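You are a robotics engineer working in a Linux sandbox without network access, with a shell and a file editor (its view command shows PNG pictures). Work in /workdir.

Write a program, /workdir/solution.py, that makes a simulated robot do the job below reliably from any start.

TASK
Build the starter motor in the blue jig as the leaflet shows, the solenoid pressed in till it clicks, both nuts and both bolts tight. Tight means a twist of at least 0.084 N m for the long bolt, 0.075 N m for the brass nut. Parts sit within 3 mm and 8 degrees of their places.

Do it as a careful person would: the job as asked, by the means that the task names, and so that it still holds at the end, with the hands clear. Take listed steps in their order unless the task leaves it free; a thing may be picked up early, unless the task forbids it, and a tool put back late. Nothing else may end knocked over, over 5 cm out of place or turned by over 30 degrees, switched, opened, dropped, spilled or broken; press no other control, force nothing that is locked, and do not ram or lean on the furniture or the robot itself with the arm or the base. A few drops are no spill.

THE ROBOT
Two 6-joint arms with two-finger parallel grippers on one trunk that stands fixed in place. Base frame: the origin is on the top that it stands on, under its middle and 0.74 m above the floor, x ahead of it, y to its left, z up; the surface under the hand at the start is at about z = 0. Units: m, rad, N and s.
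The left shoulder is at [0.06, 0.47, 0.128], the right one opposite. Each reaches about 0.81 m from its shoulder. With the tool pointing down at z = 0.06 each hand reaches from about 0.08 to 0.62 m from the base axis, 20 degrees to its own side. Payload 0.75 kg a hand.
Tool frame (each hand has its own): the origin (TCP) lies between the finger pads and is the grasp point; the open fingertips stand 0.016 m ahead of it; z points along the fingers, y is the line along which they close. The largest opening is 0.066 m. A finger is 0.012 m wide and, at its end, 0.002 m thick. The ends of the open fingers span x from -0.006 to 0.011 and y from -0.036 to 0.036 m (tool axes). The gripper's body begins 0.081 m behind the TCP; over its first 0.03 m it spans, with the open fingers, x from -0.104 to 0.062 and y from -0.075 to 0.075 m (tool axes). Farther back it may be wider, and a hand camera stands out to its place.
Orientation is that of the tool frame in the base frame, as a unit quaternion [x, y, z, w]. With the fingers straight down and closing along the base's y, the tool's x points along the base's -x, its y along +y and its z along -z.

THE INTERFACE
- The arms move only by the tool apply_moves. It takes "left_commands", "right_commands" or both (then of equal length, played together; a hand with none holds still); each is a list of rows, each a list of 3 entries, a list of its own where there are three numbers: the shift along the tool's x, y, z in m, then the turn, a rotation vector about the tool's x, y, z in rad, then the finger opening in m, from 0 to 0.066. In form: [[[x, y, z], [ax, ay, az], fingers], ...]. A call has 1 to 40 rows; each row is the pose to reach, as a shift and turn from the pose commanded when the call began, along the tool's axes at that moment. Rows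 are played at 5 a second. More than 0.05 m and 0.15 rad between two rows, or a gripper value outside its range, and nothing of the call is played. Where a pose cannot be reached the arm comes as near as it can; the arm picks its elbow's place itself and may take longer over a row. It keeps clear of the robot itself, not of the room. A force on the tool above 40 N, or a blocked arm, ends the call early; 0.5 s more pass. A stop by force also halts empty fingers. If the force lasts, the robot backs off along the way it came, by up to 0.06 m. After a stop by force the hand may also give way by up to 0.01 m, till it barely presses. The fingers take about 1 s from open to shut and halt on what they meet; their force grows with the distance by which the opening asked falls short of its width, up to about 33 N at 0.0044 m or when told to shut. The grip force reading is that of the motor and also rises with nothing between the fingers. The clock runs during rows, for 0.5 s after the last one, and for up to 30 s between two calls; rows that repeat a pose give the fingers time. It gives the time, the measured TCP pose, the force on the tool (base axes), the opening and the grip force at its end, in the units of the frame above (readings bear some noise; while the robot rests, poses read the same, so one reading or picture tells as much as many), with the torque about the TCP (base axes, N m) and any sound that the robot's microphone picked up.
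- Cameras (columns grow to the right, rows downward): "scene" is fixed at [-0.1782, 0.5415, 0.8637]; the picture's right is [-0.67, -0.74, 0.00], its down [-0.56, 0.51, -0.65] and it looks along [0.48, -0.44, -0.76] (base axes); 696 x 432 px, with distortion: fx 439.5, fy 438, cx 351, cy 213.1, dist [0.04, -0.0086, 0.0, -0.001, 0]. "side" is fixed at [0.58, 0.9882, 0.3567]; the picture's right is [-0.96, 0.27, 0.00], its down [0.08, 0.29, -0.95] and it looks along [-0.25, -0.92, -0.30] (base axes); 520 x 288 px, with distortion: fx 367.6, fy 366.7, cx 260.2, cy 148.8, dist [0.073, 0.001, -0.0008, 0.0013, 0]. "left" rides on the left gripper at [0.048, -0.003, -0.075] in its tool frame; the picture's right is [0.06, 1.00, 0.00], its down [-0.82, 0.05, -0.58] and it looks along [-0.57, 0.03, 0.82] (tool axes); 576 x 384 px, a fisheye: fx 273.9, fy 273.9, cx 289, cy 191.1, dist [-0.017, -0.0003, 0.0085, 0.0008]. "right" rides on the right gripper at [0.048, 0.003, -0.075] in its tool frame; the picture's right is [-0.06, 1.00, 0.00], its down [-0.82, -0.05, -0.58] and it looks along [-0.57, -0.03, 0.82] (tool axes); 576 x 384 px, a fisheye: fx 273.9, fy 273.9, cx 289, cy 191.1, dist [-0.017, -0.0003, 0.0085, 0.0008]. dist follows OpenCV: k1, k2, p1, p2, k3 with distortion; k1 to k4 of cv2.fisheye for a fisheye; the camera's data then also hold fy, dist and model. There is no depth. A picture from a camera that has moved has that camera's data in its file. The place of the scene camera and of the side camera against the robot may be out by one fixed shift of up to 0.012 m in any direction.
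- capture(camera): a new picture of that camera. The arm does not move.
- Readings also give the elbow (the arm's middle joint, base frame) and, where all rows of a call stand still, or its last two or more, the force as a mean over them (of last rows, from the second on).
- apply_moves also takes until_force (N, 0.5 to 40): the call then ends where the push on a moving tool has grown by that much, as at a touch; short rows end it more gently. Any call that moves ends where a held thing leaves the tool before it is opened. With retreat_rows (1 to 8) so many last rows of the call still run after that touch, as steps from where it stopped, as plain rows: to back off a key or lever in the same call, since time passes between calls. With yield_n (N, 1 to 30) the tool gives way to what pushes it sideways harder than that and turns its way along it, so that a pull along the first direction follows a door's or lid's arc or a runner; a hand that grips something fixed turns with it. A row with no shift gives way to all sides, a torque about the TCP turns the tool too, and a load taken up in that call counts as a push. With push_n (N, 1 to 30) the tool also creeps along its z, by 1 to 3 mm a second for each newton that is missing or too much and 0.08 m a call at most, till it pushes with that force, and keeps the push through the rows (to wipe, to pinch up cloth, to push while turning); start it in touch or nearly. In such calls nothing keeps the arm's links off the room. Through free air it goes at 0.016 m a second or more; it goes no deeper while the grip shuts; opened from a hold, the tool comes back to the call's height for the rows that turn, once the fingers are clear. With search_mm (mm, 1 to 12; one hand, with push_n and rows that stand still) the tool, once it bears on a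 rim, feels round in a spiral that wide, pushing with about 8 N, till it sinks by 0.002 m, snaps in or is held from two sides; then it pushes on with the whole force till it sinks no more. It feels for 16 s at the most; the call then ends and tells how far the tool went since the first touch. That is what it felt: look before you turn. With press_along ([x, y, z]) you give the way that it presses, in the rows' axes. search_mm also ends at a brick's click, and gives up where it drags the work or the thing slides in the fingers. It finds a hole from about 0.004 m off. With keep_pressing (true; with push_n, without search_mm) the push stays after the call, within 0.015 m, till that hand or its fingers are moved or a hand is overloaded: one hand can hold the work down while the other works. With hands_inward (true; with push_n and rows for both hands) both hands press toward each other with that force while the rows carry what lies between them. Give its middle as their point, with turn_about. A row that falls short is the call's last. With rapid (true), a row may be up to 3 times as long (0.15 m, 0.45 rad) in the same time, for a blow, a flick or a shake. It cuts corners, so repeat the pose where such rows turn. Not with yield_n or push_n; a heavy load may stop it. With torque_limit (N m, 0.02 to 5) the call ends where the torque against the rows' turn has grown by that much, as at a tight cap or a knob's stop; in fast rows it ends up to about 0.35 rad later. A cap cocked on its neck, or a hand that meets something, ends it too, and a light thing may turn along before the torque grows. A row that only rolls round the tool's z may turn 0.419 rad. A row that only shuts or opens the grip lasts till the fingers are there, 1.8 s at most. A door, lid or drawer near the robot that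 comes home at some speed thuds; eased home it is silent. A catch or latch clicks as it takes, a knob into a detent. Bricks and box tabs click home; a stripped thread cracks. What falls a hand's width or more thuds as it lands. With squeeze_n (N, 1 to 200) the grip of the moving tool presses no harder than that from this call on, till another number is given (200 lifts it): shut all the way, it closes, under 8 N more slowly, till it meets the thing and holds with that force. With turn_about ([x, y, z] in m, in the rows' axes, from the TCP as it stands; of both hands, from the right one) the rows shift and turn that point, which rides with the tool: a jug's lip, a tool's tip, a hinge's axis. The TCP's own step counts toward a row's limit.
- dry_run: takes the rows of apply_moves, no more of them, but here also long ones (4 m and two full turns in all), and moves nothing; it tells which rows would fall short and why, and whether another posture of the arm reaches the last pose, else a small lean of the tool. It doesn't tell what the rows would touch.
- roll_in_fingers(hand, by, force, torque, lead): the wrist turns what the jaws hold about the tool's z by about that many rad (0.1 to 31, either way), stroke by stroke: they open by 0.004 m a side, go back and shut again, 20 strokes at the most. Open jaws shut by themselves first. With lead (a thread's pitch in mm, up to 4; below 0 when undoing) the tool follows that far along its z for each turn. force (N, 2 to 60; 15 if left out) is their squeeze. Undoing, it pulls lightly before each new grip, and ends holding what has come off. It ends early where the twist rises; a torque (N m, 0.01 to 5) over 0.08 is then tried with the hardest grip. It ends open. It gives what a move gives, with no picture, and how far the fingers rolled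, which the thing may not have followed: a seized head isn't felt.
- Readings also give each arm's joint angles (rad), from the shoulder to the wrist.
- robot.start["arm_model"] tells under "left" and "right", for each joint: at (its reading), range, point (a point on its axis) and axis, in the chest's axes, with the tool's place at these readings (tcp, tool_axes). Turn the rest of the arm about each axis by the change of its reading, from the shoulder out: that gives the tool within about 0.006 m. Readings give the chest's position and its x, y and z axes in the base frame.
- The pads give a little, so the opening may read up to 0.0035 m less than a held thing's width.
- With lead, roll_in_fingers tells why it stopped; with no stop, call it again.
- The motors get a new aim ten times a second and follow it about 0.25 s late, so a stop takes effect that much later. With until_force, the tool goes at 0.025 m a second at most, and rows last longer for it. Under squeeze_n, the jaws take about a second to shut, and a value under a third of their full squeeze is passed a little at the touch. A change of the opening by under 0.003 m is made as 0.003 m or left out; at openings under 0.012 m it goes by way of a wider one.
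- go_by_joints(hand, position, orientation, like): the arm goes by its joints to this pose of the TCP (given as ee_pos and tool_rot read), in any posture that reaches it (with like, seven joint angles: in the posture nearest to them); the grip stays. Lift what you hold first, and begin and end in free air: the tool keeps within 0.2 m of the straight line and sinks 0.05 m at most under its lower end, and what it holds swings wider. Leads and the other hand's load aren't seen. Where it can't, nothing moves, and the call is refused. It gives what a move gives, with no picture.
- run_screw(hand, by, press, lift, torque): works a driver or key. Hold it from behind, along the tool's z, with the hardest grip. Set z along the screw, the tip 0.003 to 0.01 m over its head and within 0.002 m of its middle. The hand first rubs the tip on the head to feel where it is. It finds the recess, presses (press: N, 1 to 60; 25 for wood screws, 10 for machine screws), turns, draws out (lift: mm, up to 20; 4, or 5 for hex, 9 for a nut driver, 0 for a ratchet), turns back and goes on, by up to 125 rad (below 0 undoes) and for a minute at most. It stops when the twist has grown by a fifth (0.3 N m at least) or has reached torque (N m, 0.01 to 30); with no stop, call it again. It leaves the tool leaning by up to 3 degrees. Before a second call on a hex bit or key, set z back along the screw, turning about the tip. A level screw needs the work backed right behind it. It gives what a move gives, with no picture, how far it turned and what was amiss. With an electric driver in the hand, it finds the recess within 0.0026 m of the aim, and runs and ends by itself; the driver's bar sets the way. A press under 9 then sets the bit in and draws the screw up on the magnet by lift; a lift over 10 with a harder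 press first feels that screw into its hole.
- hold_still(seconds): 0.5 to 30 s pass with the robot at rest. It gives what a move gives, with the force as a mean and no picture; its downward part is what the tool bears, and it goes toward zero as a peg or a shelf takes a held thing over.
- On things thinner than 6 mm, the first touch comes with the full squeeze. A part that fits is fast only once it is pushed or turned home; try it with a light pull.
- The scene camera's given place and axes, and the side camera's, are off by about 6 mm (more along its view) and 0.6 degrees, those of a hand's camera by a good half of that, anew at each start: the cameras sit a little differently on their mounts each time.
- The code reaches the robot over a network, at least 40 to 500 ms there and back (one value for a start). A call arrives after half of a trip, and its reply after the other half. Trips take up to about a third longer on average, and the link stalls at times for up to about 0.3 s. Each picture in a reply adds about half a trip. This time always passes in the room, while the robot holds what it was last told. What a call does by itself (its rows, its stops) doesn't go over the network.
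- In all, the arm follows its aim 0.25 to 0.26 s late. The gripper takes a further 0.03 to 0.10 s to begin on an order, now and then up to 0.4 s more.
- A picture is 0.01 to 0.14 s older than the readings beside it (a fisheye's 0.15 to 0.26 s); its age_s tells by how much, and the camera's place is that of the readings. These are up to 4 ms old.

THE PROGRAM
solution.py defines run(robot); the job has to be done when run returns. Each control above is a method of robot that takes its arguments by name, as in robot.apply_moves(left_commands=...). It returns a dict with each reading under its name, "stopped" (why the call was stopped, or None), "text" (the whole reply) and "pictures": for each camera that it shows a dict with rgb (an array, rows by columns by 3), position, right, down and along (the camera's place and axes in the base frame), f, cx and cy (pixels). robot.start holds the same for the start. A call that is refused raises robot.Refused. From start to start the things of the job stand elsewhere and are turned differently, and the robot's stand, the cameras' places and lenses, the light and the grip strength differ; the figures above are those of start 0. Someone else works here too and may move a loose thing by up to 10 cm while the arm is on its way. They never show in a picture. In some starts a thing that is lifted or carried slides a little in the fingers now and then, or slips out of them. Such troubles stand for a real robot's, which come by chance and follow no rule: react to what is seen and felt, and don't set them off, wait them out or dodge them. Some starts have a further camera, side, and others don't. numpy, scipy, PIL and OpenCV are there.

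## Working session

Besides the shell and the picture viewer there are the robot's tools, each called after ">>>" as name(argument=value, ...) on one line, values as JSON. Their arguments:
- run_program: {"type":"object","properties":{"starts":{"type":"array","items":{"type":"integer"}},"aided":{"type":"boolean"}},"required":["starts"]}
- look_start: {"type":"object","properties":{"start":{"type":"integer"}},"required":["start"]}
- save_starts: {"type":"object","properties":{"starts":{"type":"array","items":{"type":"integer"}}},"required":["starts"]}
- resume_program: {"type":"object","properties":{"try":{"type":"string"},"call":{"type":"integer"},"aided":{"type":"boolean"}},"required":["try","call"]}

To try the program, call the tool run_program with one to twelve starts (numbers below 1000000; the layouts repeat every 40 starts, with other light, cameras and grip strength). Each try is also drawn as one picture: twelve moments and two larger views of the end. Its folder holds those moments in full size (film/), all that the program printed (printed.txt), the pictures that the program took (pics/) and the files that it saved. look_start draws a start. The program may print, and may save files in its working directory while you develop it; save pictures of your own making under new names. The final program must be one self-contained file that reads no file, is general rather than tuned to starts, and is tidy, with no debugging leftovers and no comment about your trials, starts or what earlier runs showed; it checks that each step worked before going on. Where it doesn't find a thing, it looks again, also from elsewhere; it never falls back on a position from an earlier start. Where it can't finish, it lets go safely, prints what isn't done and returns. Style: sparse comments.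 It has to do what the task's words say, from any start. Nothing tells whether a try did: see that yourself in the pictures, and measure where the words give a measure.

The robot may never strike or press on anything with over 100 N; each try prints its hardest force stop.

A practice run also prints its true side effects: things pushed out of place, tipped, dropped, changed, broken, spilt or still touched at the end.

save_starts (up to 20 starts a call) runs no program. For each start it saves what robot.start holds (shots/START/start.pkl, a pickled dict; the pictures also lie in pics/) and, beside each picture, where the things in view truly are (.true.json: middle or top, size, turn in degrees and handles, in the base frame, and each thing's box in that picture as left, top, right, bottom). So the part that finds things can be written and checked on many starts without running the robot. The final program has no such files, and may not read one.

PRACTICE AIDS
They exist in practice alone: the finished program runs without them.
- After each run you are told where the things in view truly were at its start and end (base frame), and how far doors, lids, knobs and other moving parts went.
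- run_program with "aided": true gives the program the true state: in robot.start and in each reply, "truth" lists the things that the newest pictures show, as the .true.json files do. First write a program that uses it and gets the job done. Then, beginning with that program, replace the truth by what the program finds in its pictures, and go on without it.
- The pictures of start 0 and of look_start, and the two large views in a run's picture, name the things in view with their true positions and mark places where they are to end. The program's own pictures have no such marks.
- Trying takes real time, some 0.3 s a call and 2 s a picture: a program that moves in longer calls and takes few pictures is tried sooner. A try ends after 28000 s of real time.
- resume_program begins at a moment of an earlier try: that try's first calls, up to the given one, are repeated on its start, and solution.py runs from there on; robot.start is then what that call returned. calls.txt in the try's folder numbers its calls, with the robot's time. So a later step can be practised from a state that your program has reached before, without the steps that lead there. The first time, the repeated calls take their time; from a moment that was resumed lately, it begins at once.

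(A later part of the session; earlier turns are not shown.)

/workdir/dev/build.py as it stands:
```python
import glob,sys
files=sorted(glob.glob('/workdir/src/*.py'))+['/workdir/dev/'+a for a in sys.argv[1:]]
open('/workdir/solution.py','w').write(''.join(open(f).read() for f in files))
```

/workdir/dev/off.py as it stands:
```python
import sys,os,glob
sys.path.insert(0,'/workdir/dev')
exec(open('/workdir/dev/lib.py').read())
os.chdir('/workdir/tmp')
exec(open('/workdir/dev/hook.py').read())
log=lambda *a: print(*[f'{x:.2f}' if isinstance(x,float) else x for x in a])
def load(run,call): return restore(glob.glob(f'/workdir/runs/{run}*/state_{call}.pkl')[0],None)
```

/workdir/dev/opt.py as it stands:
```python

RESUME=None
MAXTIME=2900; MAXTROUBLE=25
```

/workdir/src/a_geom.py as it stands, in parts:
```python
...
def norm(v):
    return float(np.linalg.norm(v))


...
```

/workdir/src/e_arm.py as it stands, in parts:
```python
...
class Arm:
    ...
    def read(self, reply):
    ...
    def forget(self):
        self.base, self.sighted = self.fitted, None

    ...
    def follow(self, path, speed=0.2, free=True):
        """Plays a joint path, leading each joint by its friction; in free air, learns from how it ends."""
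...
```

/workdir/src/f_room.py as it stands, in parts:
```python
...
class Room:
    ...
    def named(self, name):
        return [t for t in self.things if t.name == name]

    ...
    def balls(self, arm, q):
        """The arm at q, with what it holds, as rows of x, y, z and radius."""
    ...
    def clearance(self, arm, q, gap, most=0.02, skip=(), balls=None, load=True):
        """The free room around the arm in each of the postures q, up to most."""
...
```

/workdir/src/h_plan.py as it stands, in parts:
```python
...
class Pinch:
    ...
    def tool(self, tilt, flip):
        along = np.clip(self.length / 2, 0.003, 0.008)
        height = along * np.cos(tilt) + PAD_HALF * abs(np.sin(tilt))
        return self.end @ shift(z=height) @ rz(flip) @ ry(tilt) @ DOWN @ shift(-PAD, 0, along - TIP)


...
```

View /workdir/runs/057_start173/film.png

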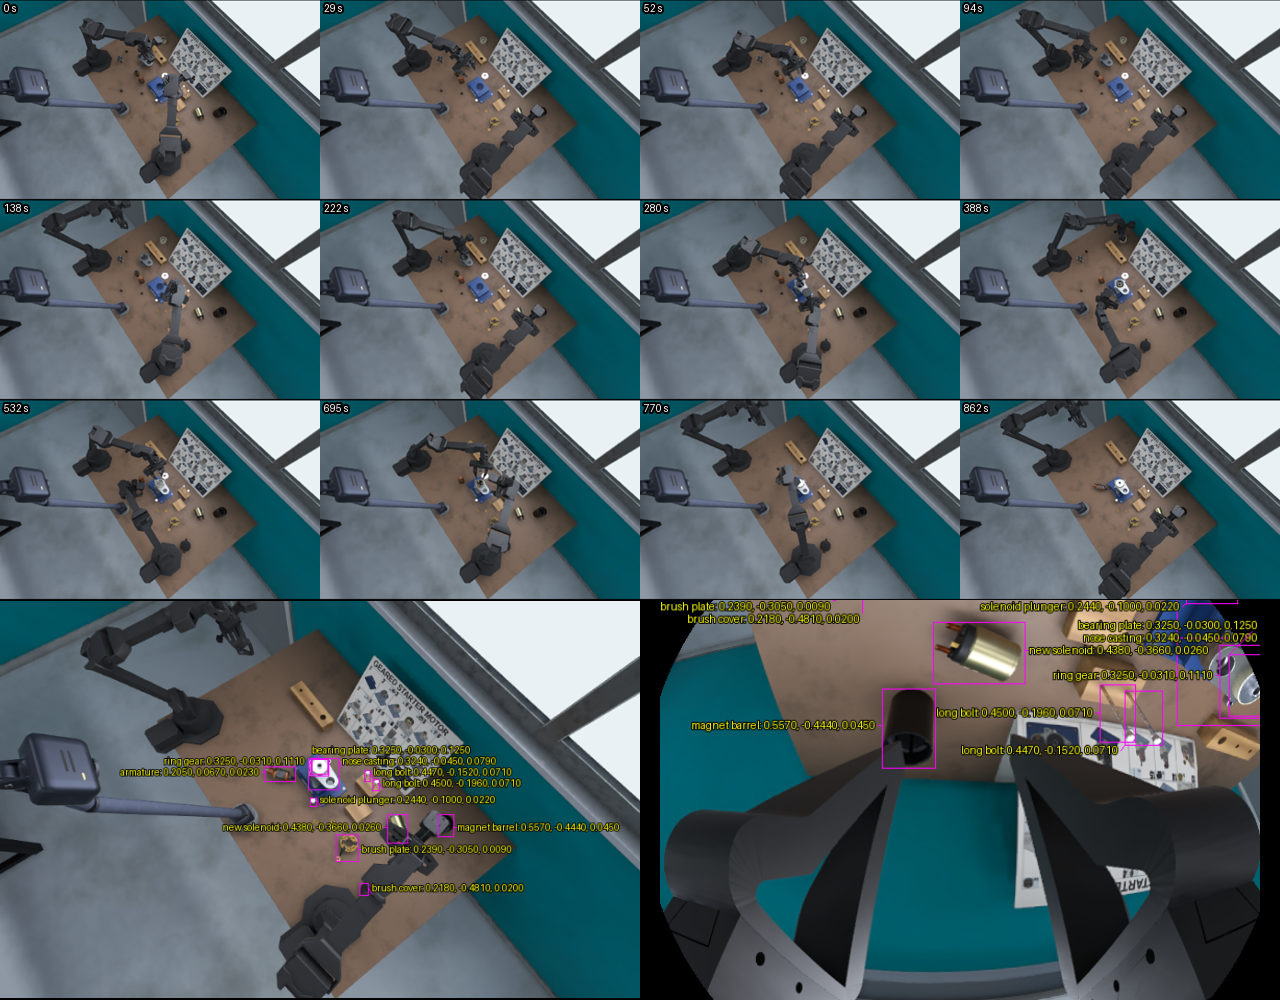

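```bash
cd /workdir; sed -n '500,516p' runs/057_start173/calls.txt | cut -c1-200; python3 - <<'EOF'
import pickle,numpy as np
np.set_printoptions(precision=2,suppress=True,linewidth=170)
f=open('/workdir/runs/057_start173/follow.pkl','rb')
try:
    while 1:
        r=pickle.load(f)
        if 483<=r['call']<=516: print(r['call'],r['name'],r['q0'],r['q1'],r['whole'],r['force'])
except EOFError: pass
EOF
```

```text
500 781.0 s apply_moves
501 782.8 s apply_moves
502 783.0 s capture
503 784.9 s apply_moves
504 790.0 s apply_moves
505 791.7 s apply_moves
506 792.7 s go_by_joints
507 795.6 s apply_moves
508 797.7 s apply_moves
509 799.0 s apply_moves
510 800.0 s go_by_joints
511 802.0 s apply_moves
512 803.0 s go_by_joints
513 805.3 s apply_moves
514 807.4 s apply_moves
515 810.8 s apply_moves
516 814.3 s apply_moves
483 left [-1.02  0.64  0.73 -0.16  1.59 -2.46] [-0.2  -0.47  1.89  0.    1.31 -0.  ] True [ 4.4 -1.9  3. ]
485 right [ 0.61  0.31  1.36  0.59  1.39 -1.62] [1.16 0.62 0.93 0.26 1.32 2.3 ] True [-3.2 -7.6 -1.9]
487 right [1.16 0.62 0.93 0.26 1.32 2.3 ] [1.17 0.64 0.99 0.27 1.22 2.33] True [0.9 3.1 2.4]
488 right [1.17 0.64 0.99 0.27 1.22 2.33] [1.17 0.64 1.   0.27 1.22 2.33] True [ 2.3  7.9 -0.9]
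489 right [1.17 0.64 1.   0.27 1.22 2.33] [1.17 0.64 1.01 0.28 1.22 2.33] True [ 2.2  5.7 -2.6]
490 right [1.17 0.64 1.01 0.28 1.22 2.33] [1.17 0.64 1.   0.27 1.22 2.32] True [ 0.1  0.5 -3.6]
491 right [1.17 0.64 1.   0.27 1.22 2.32] [1.17 0.64 1.   0.27 1.22 2.32] True [ 4.7 10.2  1.1]
492 right [1.17 0.64 1.   0.27 1.22 2.32] [1.17 0.64 1.   0.27 1.23 2.33] True [-0.2 -1.3 -2.1]
494 right [1.17 0.64 1.   0.27 1.23 2.33] [1.18 0.68 0.99 0.26 1.19 2.34] True [-3.2 -9.3 -0.8]
495 right [1.18 0.68 0.99 0.26 1.19 2.34] [1.18 0.68 1.   0.26 1.18 2.33] True [0.6 1.5 2.5]
496 right [1.18 0.68 1.   0.26 1.18 2.33] [1.18 0.68 1.   0.26 1.18 2.33] True [ 2.2  7.1 -1.2]
500 right [1.18 0.68 1.   0.26 1.18 2.33] [1.18 0.68 0.93 0.27 1.26 2.35] True [ 1.3  4.8 -9.4]
503 left [-0.2  -0.47  1.89  0.    1.31  0.  ] [-0.6   0.75  0.83 -0.87  1.68  1.76] True [-8.2  5.1 -1.3]
504 right [1.18 0.68 0.93 0.27 1.26 2.35] [1.15 0.67 0.97 0.27 1.28 2.34] False [ 0.9  2.3 -4.2]
506 right [1.15 0.67 0.97 0.27 1.28 2.34] [1.11 0.64 1.01 0.3  1.31 2.23] False [ 0.  -1.4 -4.9]
507 right [1.11 0.64 1.01 0.3  1.31 2.23] [1.11 0.64 0.92 0.29 1.41 2.25] True [ -2.9  -6.5 -10. ]
508 left [-0.6   0.75  0.83 -0.87  1.68  1.76] [-0.6   0.75  0.82 -0.87  1.68  1.76] True [-3.5  2.5 -1.9]
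510 right [1.11 0.64 0.91 0.3  1.41 2.25] [1.09 0.61 0.95 0.31 1.42 2.21] False [ 0.3  1.4 -3.4]
512 right [1.09 0.61 0.95 0.32 1.41 2.21] [1.1  0.59 1.04 0.31 1.33 2.19] False [ 1.7  2.9 -3.6]
513 right [1.1  0.59 1.04 0.31 1.33 2.19] [1.1  0.61 0.94 0.3  1.43 2.23] True [ -5.8 -10.3  -9.5]
514 right [1.1  0.61 0.94 0.3  1.43 2.23] [1.1  0.63 0.82 0.3  1.54 2.26] True [ -5.4 -11.  -10.7]
515 right [1.1  0.63 0.82 0.3  1.54 2.26] [1.1  0.66 0.67 0.3  1.65 2.29] True [ -5.3 -11.5 -12.1]
516 left [-0.6   0.75  0.82 -0.87  1.68  1.76] [-0.52  0.84  0.51 -0.91  1.89  1.65] True [-10.5   6.7  -2.8]
```

```bash
cd /workdir; ls runs/057_start173/film; cat > tmp/t1.py <<'EOF'
exec(open('/workdir/dev/off.py').read())
np.set_printoptions(precision=3)
job=load('057_start173',483); room=job.room; L,R=room.arms
for a in room.arms: a.forget()
L.q=np.array([-0.6,0.75,0.83,-0.87,1.68,1.76]); print('L',L.tool); print(room.balls(L,L.q))
for q in ([1.18,0.68,0.93,0.27,1.26,2.35],[1.15,0.67,0.97,0.27,1.28,2.34],[1.11,0.64,1.01,0.3,1.31,2.23],[1.1,0.59,1.04,0.31,1.33,2.19],[0.9,0.4,0.9,0.3,1.6,2.1]):
    R.q=np.array(q); a,b=room.balls(L,L.q),room.balls(R,R.q); d=np.linalg.norm(a[:,None,:3]-b[:,:3],axis=-1)-a[:,3:]-b[:,3]
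    print(R.tool[:3,3],d.min(),np.unravel_index(d.argmin(),d.shape),room.clearance(R,R.q,0.028,0.05,[room.named('armature')[0]]))
print(R.tool)
EOF
python3 tmp/t1.py; grep -a "\[50[3-7] " runs/057_start173/log.txt | cut -c1-420
```

```text
00_0s.png
01_29s.png
02_52s.png
03_94s.png
04_138s.png
05_222s.png
06_280s.png
07_388s.png
08_532s.png
09_695s.png
10_770s.png
11_862s.png
L [[ 0.499  0.686 -0.529  0.398]
 [ 0.442 -0.727 -0.526  0.051]
 [-0.746  0.029 -0.666  0.17 ]
 [ 0.     0.     0.     1.   ]]
[[0.156 0.391 0.267 0.06 ]
 [0.19  0.368 0.31  0.06 ]
 [0.218 0.348 0.347 0.06 ]
 [0.254 0.324 0.306 0.06 ]
 [0.295 0.296 0.305 0.06 ]
 [0.337 0.268 0.305 0.06 ]
 [0.378 0.24  0.304 0.06 ]
 [0.419 0.211 0.304 0.06 ]
 [0.461 0.183 0.304 0.06 ]
 [0.502 0.155 0.303 0.06 ]
 [0.403 0.057 0.177 0.04 ]
 [0.445 0.056 0.204 0.04 ]
 [0.403 0.1   0.202 0.04 ]
 [0.482 0.065 0.235 0.04 ]
 [0.413 0.138 0.232 0.04 ]
 [0.462 0.114 0.197 0.035]
 [0.431 0.088 0.302 0.06 ]
 [0.472 0.125 0.263 0.05 ]
 [0.503 0.157 0.303 0.055]]
[0.232 0.087 0.128] 0.033362017230505615 (np.int64(12), np.int64(13)) [0.034]
[0.244 0.071 0.119] 0.020858881865603668 (np.int64(10), np.int64(13)) [0.019]
[0.254 0.053 0.123] 0.01093896813137718 (np.int64(10), np.int64(13)) [0.01]
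[0.253 0.043 0.141] 0.02092384195267065 (np.int64(10), np.int64(13)) [0.02]
[ 0.324 -0.042  0.277] 0.055377872703445415 (np.int64(16), np.int64(11)) [0.05]
[[-0.392  0.913 -0.115  0.324]
 [ 0.851  0.407  0.33  -0.042]
 [ 0.348  0.032 -0.937  0.277]
 [ 0.     0.     0.     1.   ]]
[504 790s] route True 17 tilt 0.00 [1.2 0.7 0.9 0.3 1.3 2.3] [0.9 0.4 0.9 0.3 1.6 2.1] 0.21
[505 792s]   reply apply_moves stopped in row 4 (right hand): the force on the tool passed its limit at 40 N (the readings are from after the stop); the commanded pose is now the measured one 
[506 793s] route True 19 tilt 0.00 [1.2 0.7 1.  0.3 1.3 2.3] [0.9 0.4 0.9 0.3 1.6 2.1] 0.37
[507 796s]   reply apply_moves stopped in row 9 (right hand): the arm was blocked; the commanded pose is now the measured one 
[507 796s] TROUBLE in insert the right arm was stopped on its way
```

```bash
cd /workdir; wc -l src/*; ls runs | tail -15; cat dev/go.sh; cat dev/x8.py
```

```text
   110 src/a_geom.py
   208 src/b_solid.py
   167 src/c_models.py
   254 src/d_vision.py
   273 src/e_arm.py
   251 src/f_room.py
   173 src/g_look.py
   260 src/h_plan.py
   362 src/i_skills.py
   163 src/j_screws.py
   300 src/k_find.py
   122 src/k_survey.py
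   180 src/l_job.py
  2823 total
056_start144
056_start146
056_start147
056_start148
056_start157
056_start158
057_start163
057_start173
057_start175
057_start176
057_start177
057_start178
057_start179
057_start180
057_start181
#!/bin/bash
# go.sh RUN CALL extra-python files...
echo -e "\nRESUME=$( [ "$1" = - ] && echo None || echo "'$(ls -d /workdir/runs/$1* | head -1)/state_$2.pkl'")\n$3" > /workdir/dev/opt.py
shift 3; python3 /workdir/dev/build.py hook.py "$@" opt.py; python3 -c "import ast;ast.parse(open('/workdir/solution.py').read())"

RESUME=None; PRE=''; STOP=0; MAXTROUBLE=99; MAXTIME=3600; SKIP=True
import resource
class Halt(Exception): pass
def dev_trouble(job):
    Dev.troubles=getattr(Dev,'troubles',0)+1
    if Dev.troubles>MAXTROUBLE or Dev.simt>MAXTIME: raise Halt()
def quiet(f):
    def g(*a,**k):
        was,Dev.pics=Dev.pics,False
        try: return f(*a,**k)
        finally: Dev.pics=was
    return g
survey,recognise,find_turn=quiet(survey),quiet(recognise),quiet(find_turn)
def work(job):
    if not job.room.things: survey(job.room,['rack','pad','stand',*(seat.name for seat in seats())])
    skipped=[]
    while len(job.todo)>STOP:
        action,seat=job.todo[0]; checkpoint(job,f'{action} {seat.name} rss {resource.getrusage(0).ru_maxrss//1000}')
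        try: getattr(job,action)(seat)
        except Halt: raise
        except Exception as t:
            print('FAILED',action,seat.name,'at',Dev.calls,t); log('FAILED',action,seat.name,t)
            if not isinstance(t,Trouble): traceback.print_exc(file=sys.stdout)
            if not SKIP or seat.name in ('nose','carrier','solenoid','cover') and action=='place' or Dev.simt>MAXTIME: raise Trouble('dev')
            job.empty_hands(seat); skipped.append(seat)
            job.todo=[job.todo[0]]+[x for x in job.todo[1:] if x[1] is not seat or action!='place']
        job.todo.pop(0); job.mend()
        log('TRUTH',[(t['name'],t['centre'],t['yaw'],t['tilt']) for t in Dev.truth if NAMES[t['name']] in (seat.name,seat.socket.name)])
    checkpoint(job,'end')
def run(robot):
    robot=Proxy(robot)
    try:
        job=restore(RESUME,robot) if RESUME else Job(robot)
        room=job.room; exec(PRE)
        try: work(job); print('built',round(Dev.simt))
        except (Trouble,Halt) as t: print('stopped',t,round(Dev.simt),len(job.todo))
        if not STOP: job.clear_away()
    except Exception: traceback.print_exc(file=sys.stdout)
```

```bash
cd /workdir; cat src/i_skills.py
```

```text
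# ---------------------------------------------------------------- handling parts

class Fitter:
    def __init__(self, room):
        self.room = room

    def study(self, views, subjects=None, socket=None):
        """Fits the hands, the motor's play on the jig, the subjects' guesses and the part that is to be entered."""
        room, subjects, jig = self.room, subjects or {}, self.room.named('jig')[0]
        built = [t for t in room.things if t.seated and t not in subjects]
        motor = Guess(np.eye(4), (0.0005, 0.0005, 0.0001), (0.001, 0.001, 0.005), jig.middle)
        own = {t: Guess(t.T, (0.0004, 0.0004, 0.0002), (0.004, 0.004, 0.05)) for t in built if t is socket and t.name != 'nose'}
        chains = {t: [motor, own.get(t, t.T)] for t in built if not t.covered} | subjects
        sights = sights_of(room, views, [jig, *chains], chains)
        for view in views:
            hunt([s for s in sights if s.view is view and s.thing not in subjects], view.tool)
        guesses = [*own.values(), *(chain[-1] for chain in subjects.values())]
        for guess in [*own.values(), *(link for chain in subjects.values() for link in chain * len(chain))]:
            hunt(sights, guess)
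        fit(sights, [motor, *guesses, *(view.tool for view in views)], (2.5, 2, 1.5, 1, 0.7))
        for t in built:
            t.T = motor.T @ (own[t].T if t in own else t.T)
        log('  study', *[f'{v.arm.name[0]}{tw(v.tool.prior @ inv(v.tool.prior) @ twist(v.tool.moved()))[:3]} {agreement([s for s in sights if s.thing not in subjects], None, v):.2f}' for v in views], 'motor', (apply(motor.T, jig.middle) - jig.middle)[:2] / MM, *[tw(twist(g.moved()))[[0, 1, 5]] for g in own.values()])
        for view in views:
            if view.q is view.arm.q:
                view.arm.correct(view.tool.T)
        return sights

    def watch(self, arm, target, postures, way, anew=False):
        """Brings the other hand's camera to where it sees the target, looking along this way or against it."""
        room, watcher = self.room, self.room.other(arm)
        q, frames = viewpoints(watcher, target, [0.15, 0.18, 0.21, 0.26], [15, 30, 45, 60], 0.15)
        balls = np.concatenate([room.balls(arm, posture) for posture in postures])
        score = (3 if anew else 1.5) * np.abs(frames[:, :3, 2] @ unit(way * [1, 1, 0])) - np.abs(frames[:, 2, 2] + 0.5)
        score += np.minimum(slack(q) / 0.2, 1) - 8 * np.linalg.norm(frames[:, :3, 3] - target, axis=1)
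        score += 0.4 * (not anew) * (np.abs(q - watcher.q).max(1) < 0.25) - 0.1 * np.abs(q - watcher.q).max(1)
        for aside in (-0.004, 0, 0.004):
            eyes, hidden = frames[:, :3, 3], np.zeros(len(q), bool)
            spots = target + aside * unit(np.cross(frames[:, :3, 2], EZ)) + 0.008 * unit(eyes - target)
            for thing in room.things:
                if thing.seated and not thing.covered:
                    hidden |= thing.shape.hides(apply(inv(thing.T), spots), apply(inv(thing.T), eyes))
            score -= (1 if aside else 3) * hidden
        if watcher.opening < OPEN:
            watcher.set_fingers(OPEN)
        if not room.visit(watcher, q[np.argsort(-score)], balls):
            room.make_way(arm, postures)

    def locate(self, arm, thing, doubt):
        """Fits a loose thing in the hand's camera; tells how far it is from where it was thought to be."""
        view, twirl = View(arm), 0.3 if thing.name in THREADS else 0.04 + 15 * doubt
        guess = Guess(thing.T, (doubt, doubt, 0.001), (0.02, 0.02, twirl), thing.shape.middle)
        sights = sights_of(self.room, [view], [thing], {thing: [guess]})
        hunt(sights, guess)
        fit(sights, [guess, view.tool], (3, 2, 1.5, 1, 0.7))
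        log('locate', thing.name, (apply(guess.T, thing.shape.middle) - thing.middle) / MM, tw(guess.T @ inv(thing.T))[3:], 'tool', tw(inv(arm.tool) @ view.tool.T), agreement(sights))
        if agreement(sights) < 0.33:
            thing.lost = True
            raise Trouble(f"the {thing.name} isn't where it was")
        thing.T = guess.T
        arm.correct(view.tool.T)
        return guess.moved()

    def take(self, arm, thing, grasp, width, height, spare):
        room, grasp = self.room, inv(thing.T) @ shift(z=height) @ thing.T @ grasp
        arm.forget()
        before = arm.solve(thing.T @ grasp @ shift(z=-BACK))
        room.make_way(arm, [before, arm.solve(thing.T @ grasp)])
        arm.set_fingers(width + spare)
        room.travel(arm, before)
        turned = norm(self.locate(arm, thing, 0.005)[3:]) > 0.2
        if turned and not has_room(room, arm, thing.T @ grasp, width, [(0, spare, 0)]):
            raise Trouble(f'the {thing.name} is turned otherwise than it seemed')
        arm.go(thing.T @ grasp @ shift(z=-0.028), 0.08, 0.0015)
        self.locate(arm, thing, 0.0015)
        for height in (0, 0.0015, 0.003):
            arm.go(shift(z=height) @ thing.T @ grasp, 0.04, 0.001)
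            log('at grasp', tw(inv(thing.T @ grasp) @ arm.tool), arm.force)
            if norm((arm.tool - thing.T @ grasp)[:3, 3]) > 0.004 + height:
                break
            for opening in (width + 0.003, width - 0.001):
                if 0.012 < opening < arm.opening - 0.003:
                    arm.set_fingers(opening)
            arm.set_fingers(0)
            log('gap', arm.gap / MM, width / MM, arm.squeeze, tw(inv(thing.T @ grasp) @ arm.tool))
            if arm.gap < width + 0.004:
                break
            arm.set_fingers(width + spare)
        if arm.opening or abs(arm.gap - width) > 0.004 or arm.gap < 0.0008:
            arm.set_fingers(width + spare)
            arm.go(arm.tool @ shift(z=-BACK), 0.08)
            raise Trouble(f'the fingers missed the {thing.name}')
        if thing.name in THREADS and arm.gap < THREADS[thing.name].flats + 0.0006:
            grasp = rz(-wrap(heading(grasp[:3, 1]) - np.pi / 2, np.pi / 3)) @ grasp
        above = shift(z=room.lift(thing)) @ arm.tool
        arm.hold(thing, inv(grasp), width, PARTS[thing.name].weight)
        arm.go(above, 0.06)
        self.look_held(arm)

    def fit_grip(self, arm, view, grip, place, angle):
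        """Fits the held part in one view, within these spreads; gives its agreement there and the grip."""
        guess = Guess(grip, place, angle, apply(inv(grip), (PAD, 0, 0.01)))
        sights = sights_of(self.room, [view], [arm.held], {arm.held: [view.tool if view.arm is arm else arm.tool, guess]})
        for _ in range(1 + (np.max(place) > 0.003)):
            hunt(sights, guess)
        fit(sights, [guess], (2.5, 2, 1.5, 1, 0.7))
        return agreement(sights), guess.T

    def follow_slide(self, own, *others):
        """Takes up a new grip where the views plainly show that the part has slid; gives the best fit near the grip."""
        arm, swing = own.arm, 0.015 + 0.012 * own.arm.load
        near, grip = self.fit_grip(arm, own, arm.grip, (0.0015, 0.0006, 0.0015), (0.01, swing, 0.03))
        far, slid = self.fit_grip(arm, own, arm.grip, (0.006, 0.0006, 0.006), (0.01, min(4 * swing, 0.25), 0.12))
        gain = far - near
        for view in others * (gain > 0.06):
            gain += self.fit_grip(arm, view, slid, 0.002, 0.015)[0] - self.fit_grip(arm, view, grip, 0.002, 0.015)[0]
        log('held', arm.held.name, tw(inv(arm.grip) @ grip), near, far, gain, tw(inv(arm.grip) @ slid) if far > near + 0.03 else '')
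        if gain > (0.2 if arm.held.shape.rough else 0.12):
            arm.grip = grip = slid
        return grip

    def look_held(self, arm):
        arm.grip = self.follow_slide(View(arm))

    def look_across(self, arm):
        """A view of the held part's foot from the other hand, at right angles to its last one."""
        watcher = self.room.other(arm)
        self.watch(arm, arm.foot, [arm.q], np.cross((watcher.tool @ watcher.mount)[:3, 2], EZ), True)
        return View(watcher)

    def look_over(self, arm, seat, around=False):
        """Fits the held part against the work, from two sides or, if asked or if those don't do, from three."""
        views, thing = [View(arm), View(self.room.other(arm))], arm.held
        self.follow_slide(*views)
        while True:
            if around:
                views.append(self.look_across(arm))
            grip = Guess(arm.grip, 0.001, 0.03, apply(inv(arm.grip), (PAD, 0, 0.01)))
            sights = self.study(views, {thing: [views[0].tool, grip]}, seat.socket)
            log('over', thing.name, tw(inv(arm.grip) @ grip.T), *[agreement(sights, thing, v) for v in views], dev_true(self.room, thing, arm.tool @ grip.T))
            arm.grip = grip.T
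            if around or np.linalg.eigvalsh(views[0].tool.spread[:3, :3])[-1] < 0.0015 ** 2:
                return
            around = True

    def look_through(self, arm, seat, around):
        """Fits a bolt that hangs through the cover: the head by its edges, the foot by the thread's shine."""
        views, bolt, middle = [View(arm), View(self.room.other(arm))], arm.held, shape_of('head').middle
        if around:
            views.append(self.look_across(arm))
        grip = Guess(shift(y=-apply(arm.grip, middle)[1]) @ arm.grip, (0.001, 0.0003, 0.001), 0.008, middle)
        bolt.shape = shape_of('head')
        sights = self.study(views, {bolt: [views[0].tool, grip]}, seat.socket)
        slid = Guess(grip.T, (0.004, 0.0003, 0.004), 0.003, middle)
        afresh = sights_of(self.room, views, [bolt], {bolt: [views[0].tool, slid]})
        hunt(afresh, slid)
        fit(afresh, [slid], (2, 1.5, 1, 0.7))
        log('  head', agreement(sights, bolt), agreement(afresh), tw(inv(grip.T) @ slid.T)[:3])
        bolt.shape, arm.grip = shape_of('bolt'), slid.T if agreement(afresh) > agreement(sights, bolt) + 0.08 else grip.T
        for _ in range(2):
            rows = np.array([thread_offset(view, arm.part, seat.on.T[:3, 3]) for view in views[1:]])
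            x, y = np.linalg.solve(rows[:, :2].T @ rows[:, :2] + 0.03 * np.eye(2), rows[:, 2] @ rows[:, :2])
            arm.grip = arm.grip @ pose(middle) @ turn(np.array([y, -x, 0]) / 0.12) @ pose(-middle)
        log('over', bolt.name, tw(inv(grip.prior) @ arm.grip), *[agreement(sights, bolt, v) for v in views], dev_true(self.room, bolt, arm.part), 'head', apply(arm.grip, middle) / MM)

    def lower(self, arm, path, height):
        """Lowers the held part along a path in light steps, pressing at its end; tells how far above the height it stays."""
        floor, stride = path(height)[2, 3], 0.009
        while True:
            left = arm.foot[2] - floor
            goal = max(0, left - left / np.ceil(max(left, 0.001) / stride))
            arm.go(path(height + goal) @ inv(arm.grip), 0.04, free=False)
            log('  lower', goal / MM, (arm.part - path(height + goal))[:3, 3] / MM, arm.force, arm.gap / MM)
            caught, stride = arm.foot[2] - floor > goal + 0.0035, 0.012
            if caught or goal < 1e-4:
                break
        if height == 0 and goal < 1e-4:
            arm.go(path(-0.005) @ inv(arm.grip), 0.04, free=False)
            log('  pressed', (arm.part - path(0))[:3, 3] / MM, arm.force, arm.gap / MM)
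        return arm.foot[2] - floor

    def line_up(self, arm, seat, height, around=False):
        through = seat.name == 'bolt' and height < 0.08
        for _ in range(3):
            (self.look_through if through else self.look_over)(arm, seat, around or seat.name == 'bolt')
            miss, around = untwist(inv(seat.at(height)) @ arm.part), False
            log('  gate', miss[:3] / MM, miss[3:] / DEG)
            arm.hover(seat.at(height))
            if max(norm(miss[:2]) / 0.0025, norm(miss[3:5]) / 0.03) < (0.6 if through and height < 0.02 else 1):
                break

    def feed(self, arm, seat, height, slop):
        """Lowers the part to this height; where it catches, lifts it a little and tries the likeliest other spot."""
        def path(z):
            return pose(aside[:3]) @ seat.at(z) @ turn(aside[3:])

        rng, aside, probing = self.room.rng, np.zeros(6), seat.name == 'bolt' and not height
        spots = rng.normal(0, 0.0008, (300, 2))
        near = np.exp(-np.linalg.norm(spots[:, None] - spots, axis=-1) ** 2 / 0.0006 ** 2)
        chance, caught = np.ones(len(spots)), np.inf
        for attempt in range(12):
            above = self.lower(arm, path, height - 0.0007 * probing)
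            if probing:
                self.look_through(arm, seat, False)
                above = arm.foot[2] - seat.at(0)[2, 3]
                log('  gauge', above / MM)
            if above < slop:
                return
            seat.catches += 1
            if probing and attempt == 5:
                return
            if above < caught - 0.003:
                chance[:], caught = 1, above
            log('  caught', above / MM, aside[:2] / MM)
            chance *= 1 - 0.7 * np.exp(-np.linalg.norm(spots - aside[:2], axis=1) ** 2 / 0.0007 ** 2)
            clear = height + above + 0.004
            arm.go(path(clear + 0.001) @ inv(arm.grip), 0.03, free=False)
            if attempt % 3 == 0 or seat.name == 'bolt':
                self.line_up(arm, seat, clear, around=attempt > 0)
            if attempt:
                aside = np.r_[spots[(near @ chance).argmax()], 0, rng.normal(0, 0.005, 3) * (not probing)]
                arm.hover(path(clear))
        raise Trouble(f"the {arm.held.name} doesn't go in")

    def insert(self, arm, seat, height, spare):
        postures = [arm.solve(seat.at(z) @ inv(arm.grip)) for z in (height, seat.gates[0])]
        across, watched, planned = arm.frames(postures[0])[-1][:3, 1], seat.gates[0], arm.grip
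        watcher, spot = self.room.other(arm), seat.at(watched - 0.004)[:3, 3]
        self.watch(arm, spot, [arm.q, *postures], across)
        post = watcher.q
        self.room.travel(arm, arm.solve(seat.at(watched + HOVER) @ inv(arm.grip)))
        if np.abs(watcher.q - post).max() > 0.1:
            self.watch(arm, spot, [arm.q, *postures], across)
        self.line_up(arm, seat, watched + HOVER / 2)
        for gate, below in zip(seat.gates, [*seat.gates[1:], height]):
            arm.hover(seat.at(gate), 0.002)
            if gate < watched - 0.05:
                self.watch(arm, seat.at(gate - 0.004)[:3, 3], postures, across)
            self.line_up(arm, seat, gate)
            slid = norm(untwist(arm.grip @ inv(planned)) * [1, 1, 1, 0.04, 0.04, 0.04]) > 0.005
            if slid and not has_room(self.room, arm, seat.at(0) @ inv(arm.grip), arm.width, [(height, spare, 0)]):
                raise Trouble(f'the {seat.name} has slid too far in the fingers')
            self.feed(arm, seat, below, 0.0035 if below > height else seat.slop)
        log('down', tw(inv(seat.at(0)) @ arm.part))
        self.let_go(arm, spare)

    def withdraw(self, arm):
        """Lifts the held part out of whatever it is in."""
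        arm.held.T = arm.part
        if (rise := self.room.lift(arm.held)) > LIFT or arm.foot[2] < 0.3:
            with contextlib.suppress(Trouble):
                arm.go(shift(z=rise) @ arm.tool, 0.05)

    def set_down(self, arm, plan):
        room, thing = self.room, arm.held
        for _ in range(3):
            goal, (height, spare) = plan.goal_on_bench(arm)
            above = arm.solve(shift(z=LIFT) @ goal @ inv(arm.grip))
            room.make_way(arm, [above, arm.solve(goal @ inv(arm.grip))])
            room.travel(arm, above)
            self.look_held(arm)
            if np.isfinite(reachable(arm, goal @ inv(arm.grip), 0.01)):
                break
        arm.go(shift(z=0.012) @ goal @ inv(arm.grip), 0.05, 0.002)
        self.lower(arm, lambda z: shift(z=z) @ goal, height)
        self.let_go(arm, spare)
        thing.T = shift(*(thing.T - goal)[:2, 3]) @ goal
        self.locate(arm, thing, 0.003)
        thing.examined = True

    def let_go(self, arm, spare):
        arm.load = 0.0
        arm.go(arm.tool, 0.03, free=False)
        arm.release()
        arm.set_fingers(arm.width + spare)
        arm.go(arm.tool @ shift(z=-BACK), 0.08)

    def inspect(self, thing, seat):
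        """Tells whether a part sits in its seat; where it seems not to, both cameras look again from elsewhere."""
        return self.judge(thing, seat) or self.look_into(thing, seat)

    def judge(self, thing, seat):
        """Fits the part in its seat, and proud of it or askew; tells whether it sits in its seat."""
        views, fits = [View(arm) for arm in self.room.arms], []
        guess = Guess(seat.at(0), (0.001, 0.001, 0.0012), (0.015, 0.015, 0.04), thing.shape.middle)
        sights = self.study(views, {thing: [guess]})
        seen, thing.T = agreement(sights, thing), guess.T
        for height, lean in [(0.003, 0.05)] + [(0.006, 0.15), (0.015, 0.15), (0.03, 0.15)] * (seen < 0.45):
            higher = Thing(thing.name, seat.at(height))
            thing.lost, sights = True, settle(self.room, views, higher, 0.003, 0.2, lean)
            fits.append((credit(sights), higher.T))
        better, T = max(fits, key=lambda entry: entry[0])
        if better > max(seen + 0.12, 0.4):
            seen, thing.T = better, T
        miss = untwist(inv(seat.at(0)) @ thing.T)
        log('inspect', thing.name, tw(twist(miss)), seen, better)
        askew = norm(miss[3:5]) > 0.09 or PARTS[thing.name].keyed and abs(miss[5]) > 0.1
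        aside = min(norm(apply(twist(miss), z * EZ)[:2]) for z in (0, thing.shape.high[2]))
        thing.lost, thing.examined = seen < 0.27, True
        level = -0.004 < miss[2] < (0.002 if thing.name == 'bolt' else 0.003)
        thing.seated = level and aside < 0.003 - min(miss[2], 0) and not askew and not thing.lost
        if thing.seated:
            thing.T = seat.at(0) @ twist(np.r_[np.clip(miss[:3] / 2, -0.001, 0.001), 0, 0, miss[5]])
        return thing.seated

    def look_into(self, thing, seat):
        """Looks from two sides whether a part is in its seat."""
        target = seat.at(0.01)[:3, 3] + thing.shape.middle[2] * EZ
        for arm in self.room.arms:
            view_of(self.room, arm, target, (0.2, 0.25), (45, 60), unit((0, -arm.side, -1.2)))
        last = thing.T
        if not self.judge(thing, seat) and thing.lost:
            thing.T = last
        return thing.seated

    @contextlib.contextmanager
    def touching(self, arm, spot, turns, costs):
        """Rests the shut fingertips on the spot, in the best of these orientations, and takes them away afterwards."""
        ends = apply(turns, [(PAD - PAD_HALF, 0, TIP), (PAD + PAD_HALF, 0, TIP)])
        share = 0.5 + 0.5 * np.tanh((ends[:, 0, 2:] - ends[:, 1, 2:]) / 0.001)
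        tools = turns.copy()
        tools[:, :3, 3] = spot - ends[:, 0] - share * (ends[:, 1] - ends[:, 0])
        arm.forget()
        score = rate(self.room, arm, tools, np.zeros(len(tools)), 0.02, [(0.004, 0, 0)])[0] - costs
        if not np.isfinite(score.max()):
            raise Trouble(f"the {arm.name} hand can't get to where it has to press")
        tool = tools[score.argmax()]
        self.room.make_way(arm, arm.solve(np.array([tool, tool @ shift(z=-BACK)])))
        arm.set_fingers(0.03)
        self.room.travel(arm, arm.solve(tool @ shift(z=-BACK)))
        self.study([View(arm)])
        arm.go(tool @ shift(z=-0.04), 0.06, 0.0015)
        self.study([View(arm)])
        arm.set_fingers(0)
        try:
            arm.go(shift(z=0.003) @ tool, 0.04, 0.0012)
            log('poise', score.max(), tw(inv(tool) @ arm.tool))
            if norm((arm.tool - tool)[:2, 3]) > 0.003:
                raise Trouble(f'the {arm.name} fingers met something on their way')
            arm.go(shift(z=-0.003) @ tool, 0.03, free=False)
            yield arm.q
        finally:
            arm.press(arm.q, 0)
            arm.go(shift(z=0.015) @ tool @ shift(z=-0.04), 0.06, 0.006)

    def click_in(self, solenoid, nose):
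        """One hand holds the nose down by its flange, so that it can't tip while the other presses."""
        (left, right), level = self.room.arms, pose(axes=nose.T[:3, :3])
        slants = [(a, t, r) for a in range(-30, 31, 15) for t in (35, 45, 55) for r in (90, 270)]
        turns = np.array([level @ rz(a * DEG) @ ry(-t * DEG) @ rz(r * DEG) @ DOWN for a, t, r in slants])
        with self.touching(left, apply(nose.T, (-0.0425, 0, 0.0192)), turns, 0) as holding:
            left.press(holding, 12)
            log('  hold', left.force, tw(inv(left.frames(holding)[-1]) @ left.tool))
            slants = [(a, t, r) for t in (0, 10, 20, 30) for a in range(0, 360 if t else 1, 30) for r in range(0, 360, 90)]
            turns = np.array([level @ turn(t * DEG * np.r_[polar(1, a), 0]) @ rz(r * DEG) @ DOWN for a, t, r in slants])
            with self.touching(right, apply(solenoid.T, (-0.003, 0, 0.0758)), turns, np.array(slants)[:, 1] / 50) as pushing:
                for force in (14, 20, 24, 28, 32, 36):
                    if not self.room.latched:
                        right.press(pushing, force)
                        log('  push', force, right.force, (right.tool - right.frames(pushing)[-1]) @ (0, 0, TIP, 1) / MM)
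```

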